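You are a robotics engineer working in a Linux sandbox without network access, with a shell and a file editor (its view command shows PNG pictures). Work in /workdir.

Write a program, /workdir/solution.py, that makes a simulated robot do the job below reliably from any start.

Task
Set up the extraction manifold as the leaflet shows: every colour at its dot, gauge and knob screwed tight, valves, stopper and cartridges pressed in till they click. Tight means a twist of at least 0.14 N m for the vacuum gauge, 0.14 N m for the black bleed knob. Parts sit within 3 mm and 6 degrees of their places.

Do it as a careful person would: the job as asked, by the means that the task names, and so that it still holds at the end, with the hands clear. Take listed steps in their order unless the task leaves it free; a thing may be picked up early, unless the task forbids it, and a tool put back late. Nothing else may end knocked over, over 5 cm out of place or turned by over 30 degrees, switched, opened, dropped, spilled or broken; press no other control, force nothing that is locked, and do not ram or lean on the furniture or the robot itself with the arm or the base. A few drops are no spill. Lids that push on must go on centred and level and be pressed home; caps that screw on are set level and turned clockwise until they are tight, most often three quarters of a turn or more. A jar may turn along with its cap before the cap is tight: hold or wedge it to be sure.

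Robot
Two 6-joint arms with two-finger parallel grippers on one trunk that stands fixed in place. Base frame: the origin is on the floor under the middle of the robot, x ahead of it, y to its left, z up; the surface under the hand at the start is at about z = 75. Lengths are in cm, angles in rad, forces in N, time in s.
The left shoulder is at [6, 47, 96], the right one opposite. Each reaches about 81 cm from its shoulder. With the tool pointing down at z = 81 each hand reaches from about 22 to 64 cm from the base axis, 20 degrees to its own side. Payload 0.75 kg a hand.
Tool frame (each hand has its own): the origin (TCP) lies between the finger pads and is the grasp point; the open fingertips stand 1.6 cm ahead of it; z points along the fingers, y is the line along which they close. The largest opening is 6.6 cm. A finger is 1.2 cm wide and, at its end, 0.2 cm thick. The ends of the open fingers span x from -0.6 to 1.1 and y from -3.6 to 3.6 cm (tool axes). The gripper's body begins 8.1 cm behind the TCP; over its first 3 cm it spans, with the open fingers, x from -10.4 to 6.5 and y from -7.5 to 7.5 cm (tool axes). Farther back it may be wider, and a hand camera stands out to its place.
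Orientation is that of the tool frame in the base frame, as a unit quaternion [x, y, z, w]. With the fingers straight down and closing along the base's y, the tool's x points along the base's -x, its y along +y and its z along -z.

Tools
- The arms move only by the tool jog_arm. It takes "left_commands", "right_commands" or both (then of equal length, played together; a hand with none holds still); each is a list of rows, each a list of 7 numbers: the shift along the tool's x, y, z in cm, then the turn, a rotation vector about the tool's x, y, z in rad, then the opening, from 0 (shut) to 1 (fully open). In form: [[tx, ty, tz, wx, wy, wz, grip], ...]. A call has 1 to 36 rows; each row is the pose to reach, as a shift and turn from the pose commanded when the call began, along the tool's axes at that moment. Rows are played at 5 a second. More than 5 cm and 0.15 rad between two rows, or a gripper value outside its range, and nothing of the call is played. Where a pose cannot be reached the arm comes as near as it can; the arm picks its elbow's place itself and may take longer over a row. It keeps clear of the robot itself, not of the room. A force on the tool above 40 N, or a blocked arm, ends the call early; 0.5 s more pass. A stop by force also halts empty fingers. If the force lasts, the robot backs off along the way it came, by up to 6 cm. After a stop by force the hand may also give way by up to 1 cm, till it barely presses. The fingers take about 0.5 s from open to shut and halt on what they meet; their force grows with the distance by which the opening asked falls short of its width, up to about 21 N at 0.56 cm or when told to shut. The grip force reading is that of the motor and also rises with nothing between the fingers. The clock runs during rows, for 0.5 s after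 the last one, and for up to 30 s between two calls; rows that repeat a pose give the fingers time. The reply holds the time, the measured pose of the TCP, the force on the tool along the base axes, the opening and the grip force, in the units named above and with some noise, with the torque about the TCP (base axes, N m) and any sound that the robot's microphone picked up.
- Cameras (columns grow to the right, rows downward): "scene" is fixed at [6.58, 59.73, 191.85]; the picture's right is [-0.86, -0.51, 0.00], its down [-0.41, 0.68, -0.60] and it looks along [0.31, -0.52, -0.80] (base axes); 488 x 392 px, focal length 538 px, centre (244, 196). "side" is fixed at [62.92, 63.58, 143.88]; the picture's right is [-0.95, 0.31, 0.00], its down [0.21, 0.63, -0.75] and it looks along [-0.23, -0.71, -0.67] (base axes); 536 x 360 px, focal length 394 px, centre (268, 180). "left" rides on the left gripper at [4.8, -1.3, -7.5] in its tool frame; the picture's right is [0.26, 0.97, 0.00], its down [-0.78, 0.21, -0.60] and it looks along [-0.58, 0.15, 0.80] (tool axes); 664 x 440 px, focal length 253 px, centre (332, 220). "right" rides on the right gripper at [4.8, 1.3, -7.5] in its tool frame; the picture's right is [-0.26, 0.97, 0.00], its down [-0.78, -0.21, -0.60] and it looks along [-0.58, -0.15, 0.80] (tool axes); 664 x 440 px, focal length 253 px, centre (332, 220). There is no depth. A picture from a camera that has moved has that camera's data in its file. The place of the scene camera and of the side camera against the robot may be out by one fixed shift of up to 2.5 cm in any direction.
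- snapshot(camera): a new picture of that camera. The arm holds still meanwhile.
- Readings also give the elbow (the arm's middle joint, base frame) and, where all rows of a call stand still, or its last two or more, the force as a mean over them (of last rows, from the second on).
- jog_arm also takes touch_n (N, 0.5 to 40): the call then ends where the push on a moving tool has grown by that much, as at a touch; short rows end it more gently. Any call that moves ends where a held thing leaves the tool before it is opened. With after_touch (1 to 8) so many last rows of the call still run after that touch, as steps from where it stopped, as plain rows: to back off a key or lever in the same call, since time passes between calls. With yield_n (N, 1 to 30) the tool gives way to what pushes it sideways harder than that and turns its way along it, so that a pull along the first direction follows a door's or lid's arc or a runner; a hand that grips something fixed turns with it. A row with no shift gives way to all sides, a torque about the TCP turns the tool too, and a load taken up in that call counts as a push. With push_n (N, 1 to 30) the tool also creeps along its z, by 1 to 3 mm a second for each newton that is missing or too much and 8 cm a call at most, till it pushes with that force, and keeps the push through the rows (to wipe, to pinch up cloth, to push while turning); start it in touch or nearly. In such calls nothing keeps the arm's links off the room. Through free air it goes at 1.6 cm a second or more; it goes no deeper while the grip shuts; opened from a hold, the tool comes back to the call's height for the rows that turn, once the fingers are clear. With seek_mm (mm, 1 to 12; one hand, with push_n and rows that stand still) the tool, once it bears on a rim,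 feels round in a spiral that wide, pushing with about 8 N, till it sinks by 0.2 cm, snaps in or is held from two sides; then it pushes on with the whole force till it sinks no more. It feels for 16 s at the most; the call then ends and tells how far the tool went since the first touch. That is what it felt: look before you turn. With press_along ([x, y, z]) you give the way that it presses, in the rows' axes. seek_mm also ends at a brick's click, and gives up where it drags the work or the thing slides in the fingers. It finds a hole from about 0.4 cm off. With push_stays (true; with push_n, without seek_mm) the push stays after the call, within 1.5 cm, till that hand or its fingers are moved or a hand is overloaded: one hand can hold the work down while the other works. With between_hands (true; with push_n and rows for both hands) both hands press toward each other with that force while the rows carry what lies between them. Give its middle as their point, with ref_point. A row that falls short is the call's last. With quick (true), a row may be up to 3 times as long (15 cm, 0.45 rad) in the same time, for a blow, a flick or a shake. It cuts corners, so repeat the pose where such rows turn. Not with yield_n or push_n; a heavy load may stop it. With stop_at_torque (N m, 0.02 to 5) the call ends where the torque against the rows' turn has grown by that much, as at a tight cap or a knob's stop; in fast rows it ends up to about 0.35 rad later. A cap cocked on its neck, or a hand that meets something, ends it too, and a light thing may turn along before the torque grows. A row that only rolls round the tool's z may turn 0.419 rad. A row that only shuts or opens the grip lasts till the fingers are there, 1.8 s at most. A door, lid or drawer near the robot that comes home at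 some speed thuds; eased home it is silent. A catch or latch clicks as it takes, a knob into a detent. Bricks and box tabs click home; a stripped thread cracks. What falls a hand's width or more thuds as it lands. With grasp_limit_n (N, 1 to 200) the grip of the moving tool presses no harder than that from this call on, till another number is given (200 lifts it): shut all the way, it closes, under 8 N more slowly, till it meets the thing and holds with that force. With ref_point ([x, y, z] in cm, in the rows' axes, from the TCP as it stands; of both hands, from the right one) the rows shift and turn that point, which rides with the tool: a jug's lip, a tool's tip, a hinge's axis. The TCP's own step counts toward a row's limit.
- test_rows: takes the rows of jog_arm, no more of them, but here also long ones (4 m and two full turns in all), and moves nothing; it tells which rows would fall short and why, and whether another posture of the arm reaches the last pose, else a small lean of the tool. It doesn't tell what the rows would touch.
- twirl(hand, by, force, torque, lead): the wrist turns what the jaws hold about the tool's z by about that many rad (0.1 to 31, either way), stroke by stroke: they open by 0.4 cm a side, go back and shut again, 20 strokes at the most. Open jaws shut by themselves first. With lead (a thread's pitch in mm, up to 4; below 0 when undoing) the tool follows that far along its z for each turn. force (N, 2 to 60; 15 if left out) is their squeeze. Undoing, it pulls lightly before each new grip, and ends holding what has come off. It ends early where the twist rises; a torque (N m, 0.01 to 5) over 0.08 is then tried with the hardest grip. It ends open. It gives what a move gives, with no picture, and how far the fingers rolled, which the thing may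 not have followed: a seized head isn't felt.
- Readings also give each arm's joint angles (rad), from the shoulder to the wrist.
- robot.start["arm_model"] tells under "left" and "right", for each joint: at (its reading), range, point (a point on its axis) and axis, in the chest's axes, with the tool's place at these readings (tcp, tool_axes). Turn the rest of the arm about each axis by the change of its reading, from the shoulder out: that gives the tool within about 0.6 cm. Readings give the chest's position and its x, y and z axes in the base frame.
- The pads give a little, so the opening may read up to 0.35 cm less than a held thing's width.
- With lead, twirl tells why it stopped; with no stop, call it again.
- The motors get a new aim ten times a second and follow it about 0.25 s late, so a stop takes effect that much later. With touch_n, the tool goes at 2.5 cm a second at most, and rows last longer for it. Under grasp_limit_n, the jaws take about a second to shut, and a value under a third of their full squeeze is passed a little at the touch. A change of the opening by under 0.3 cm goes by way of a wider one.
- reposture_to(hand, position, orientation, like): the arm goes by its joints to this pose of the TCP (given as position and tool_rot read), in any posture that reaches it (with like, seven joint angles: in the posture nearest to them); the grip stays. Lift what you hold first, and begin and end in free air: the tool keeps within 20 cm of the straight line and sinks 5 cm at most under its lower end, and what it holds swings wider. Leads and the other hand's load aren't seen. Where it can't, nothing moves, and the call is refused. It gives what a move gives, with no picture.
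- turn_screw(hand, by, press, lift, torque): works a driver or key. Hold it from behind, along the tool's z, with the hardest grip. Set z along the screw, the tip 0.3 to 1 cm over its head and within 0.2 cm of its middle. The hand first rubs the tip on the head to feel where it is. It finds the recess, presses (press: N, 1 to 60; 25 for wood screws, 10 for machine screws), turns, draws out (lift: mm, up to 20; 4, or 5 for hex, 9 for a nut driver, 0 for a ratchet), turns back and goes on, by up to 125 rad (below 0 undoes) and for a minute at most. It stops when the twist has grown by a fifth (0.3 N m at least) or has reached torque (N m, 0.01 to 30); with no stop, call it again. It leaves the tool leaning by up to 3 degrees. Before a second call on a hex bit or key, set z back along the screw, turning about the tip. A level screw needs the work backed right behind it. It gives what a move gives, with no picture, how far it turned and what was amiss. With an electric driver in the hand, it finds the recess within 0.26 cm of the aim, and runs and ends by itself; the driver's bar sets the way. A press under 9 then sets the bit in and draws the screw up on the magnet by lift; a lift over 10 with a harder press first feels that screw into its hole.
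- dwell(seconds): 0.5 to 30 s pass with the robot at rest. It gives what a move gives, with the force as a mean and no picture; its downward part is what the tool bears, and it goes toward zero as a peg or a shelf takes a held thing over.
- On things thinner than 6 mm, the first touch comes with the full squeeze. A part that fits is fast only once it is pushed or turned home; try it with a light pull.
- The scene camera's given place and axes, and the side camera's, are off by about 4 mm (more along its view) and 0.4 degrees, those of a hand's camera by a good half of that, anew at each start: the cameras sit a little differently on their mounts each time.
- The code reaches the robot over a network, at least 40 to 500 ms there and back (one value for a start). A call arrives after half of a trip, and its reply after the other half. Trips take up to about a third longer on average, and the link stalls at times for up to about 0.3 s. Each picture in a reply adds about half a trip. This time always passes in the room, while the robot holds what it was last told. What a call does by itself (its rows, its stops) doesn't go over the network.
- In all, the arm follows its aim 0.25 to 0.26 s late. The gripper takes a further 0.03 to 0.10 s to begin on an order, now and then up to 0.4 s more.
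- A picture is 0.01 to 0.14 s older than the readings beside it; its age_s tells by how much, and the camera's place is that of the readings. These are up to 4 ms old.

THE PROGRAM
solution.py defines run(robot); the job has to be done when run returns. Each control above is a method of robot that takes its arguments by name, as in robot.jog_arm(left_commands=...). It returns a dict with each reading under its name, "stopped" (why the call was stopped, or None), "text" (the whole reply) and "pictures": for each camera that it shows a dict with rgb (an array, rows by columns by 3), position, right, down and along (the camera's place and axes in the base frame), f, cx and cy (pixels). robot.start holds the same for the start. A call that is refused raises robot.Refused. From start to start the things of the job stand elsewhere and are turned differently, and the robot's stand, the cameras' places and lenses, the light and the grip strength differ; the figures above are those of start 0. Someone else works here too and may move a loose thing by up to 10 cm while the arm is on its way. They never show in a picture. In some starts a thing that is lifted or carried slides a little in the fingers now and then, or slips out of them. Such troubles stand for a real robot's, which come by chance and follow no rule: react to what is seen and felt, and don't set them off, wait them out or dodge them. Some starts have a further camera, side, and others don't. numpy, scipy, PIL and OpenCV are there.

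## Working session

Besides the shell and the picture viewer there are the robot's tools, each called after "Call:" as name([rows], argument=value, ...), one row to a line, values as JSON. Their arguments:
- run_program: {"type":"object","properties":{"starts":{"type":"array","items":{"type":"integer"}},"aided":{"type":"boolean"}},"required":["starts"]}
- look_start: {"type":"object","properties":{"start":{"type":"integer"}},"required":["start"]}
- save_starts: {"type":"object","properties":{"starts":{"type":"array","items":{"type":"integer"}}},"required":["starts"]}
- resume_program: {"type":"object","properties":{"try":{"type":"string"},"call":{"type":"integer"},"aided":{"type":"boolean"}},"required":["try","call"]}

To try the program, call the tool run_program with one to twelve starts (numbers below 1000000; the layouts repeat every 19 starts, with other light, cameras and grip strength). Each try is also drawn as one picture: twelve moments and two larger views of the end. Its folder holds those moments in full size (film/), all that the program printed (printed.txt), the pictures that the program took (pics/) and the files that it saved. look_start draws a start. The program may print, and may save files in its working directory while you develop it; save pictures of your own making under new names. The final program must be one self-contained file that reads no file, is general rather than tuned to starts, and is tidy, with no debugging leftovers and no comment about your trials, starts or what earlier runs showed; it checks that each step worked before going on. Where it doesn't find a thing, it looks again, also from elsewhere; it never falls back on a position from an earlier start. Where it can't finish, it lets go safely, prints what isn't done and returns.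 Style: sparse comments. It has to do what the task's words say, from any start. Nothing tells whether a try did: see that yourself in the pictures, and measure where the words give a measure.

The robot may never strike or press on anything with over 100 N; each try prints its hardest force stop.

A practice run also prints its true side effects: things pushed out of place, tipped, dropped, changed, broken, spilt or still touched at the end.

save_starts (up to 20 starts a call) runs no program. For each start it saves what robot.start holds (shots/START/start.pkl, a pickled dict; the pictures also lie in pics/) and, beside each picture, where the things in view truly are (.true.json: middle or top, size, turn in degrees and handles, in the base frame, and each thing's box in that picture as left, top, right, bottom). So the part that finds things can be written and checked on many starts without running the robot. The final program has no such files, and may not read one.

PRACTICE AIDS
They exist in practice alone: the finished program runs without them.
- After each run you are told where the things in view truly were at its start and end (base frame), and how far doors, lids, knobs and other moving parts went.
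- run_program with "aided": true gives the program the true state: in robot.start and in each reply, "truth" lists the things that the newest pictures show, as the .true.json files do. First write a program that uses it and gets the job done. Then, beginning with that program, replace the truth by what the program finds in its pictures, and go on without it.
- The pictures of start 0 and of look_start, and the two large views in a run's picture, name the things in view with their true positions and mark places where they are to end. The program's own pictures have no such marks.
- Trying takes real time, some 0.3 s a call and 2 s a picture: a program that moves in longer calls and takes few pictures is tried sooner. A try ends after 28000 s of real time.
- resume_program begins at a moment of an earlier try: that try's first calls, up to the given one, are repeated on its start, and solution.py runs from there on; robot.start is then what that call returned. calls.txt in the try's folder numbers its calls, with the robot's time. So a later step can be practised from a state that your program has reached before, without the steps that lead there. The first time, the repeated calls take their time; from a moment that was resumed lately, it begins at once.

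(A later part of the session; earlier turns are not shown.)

View /workdir/dev/end050.png

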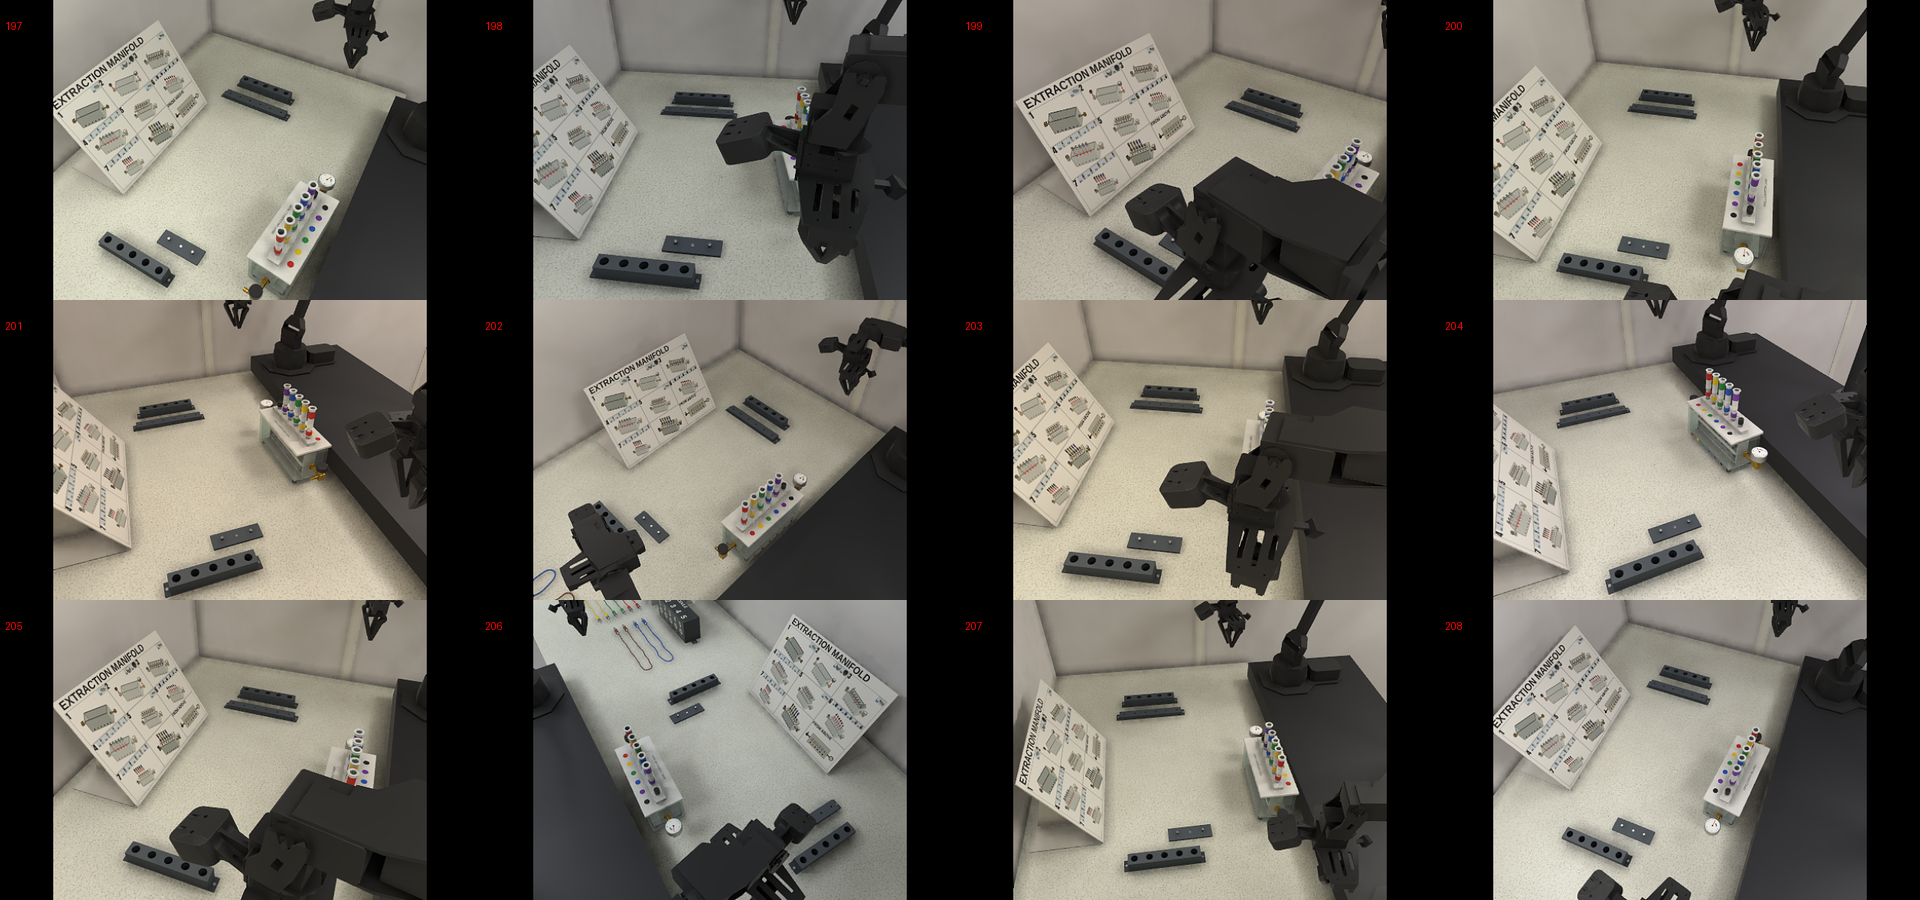

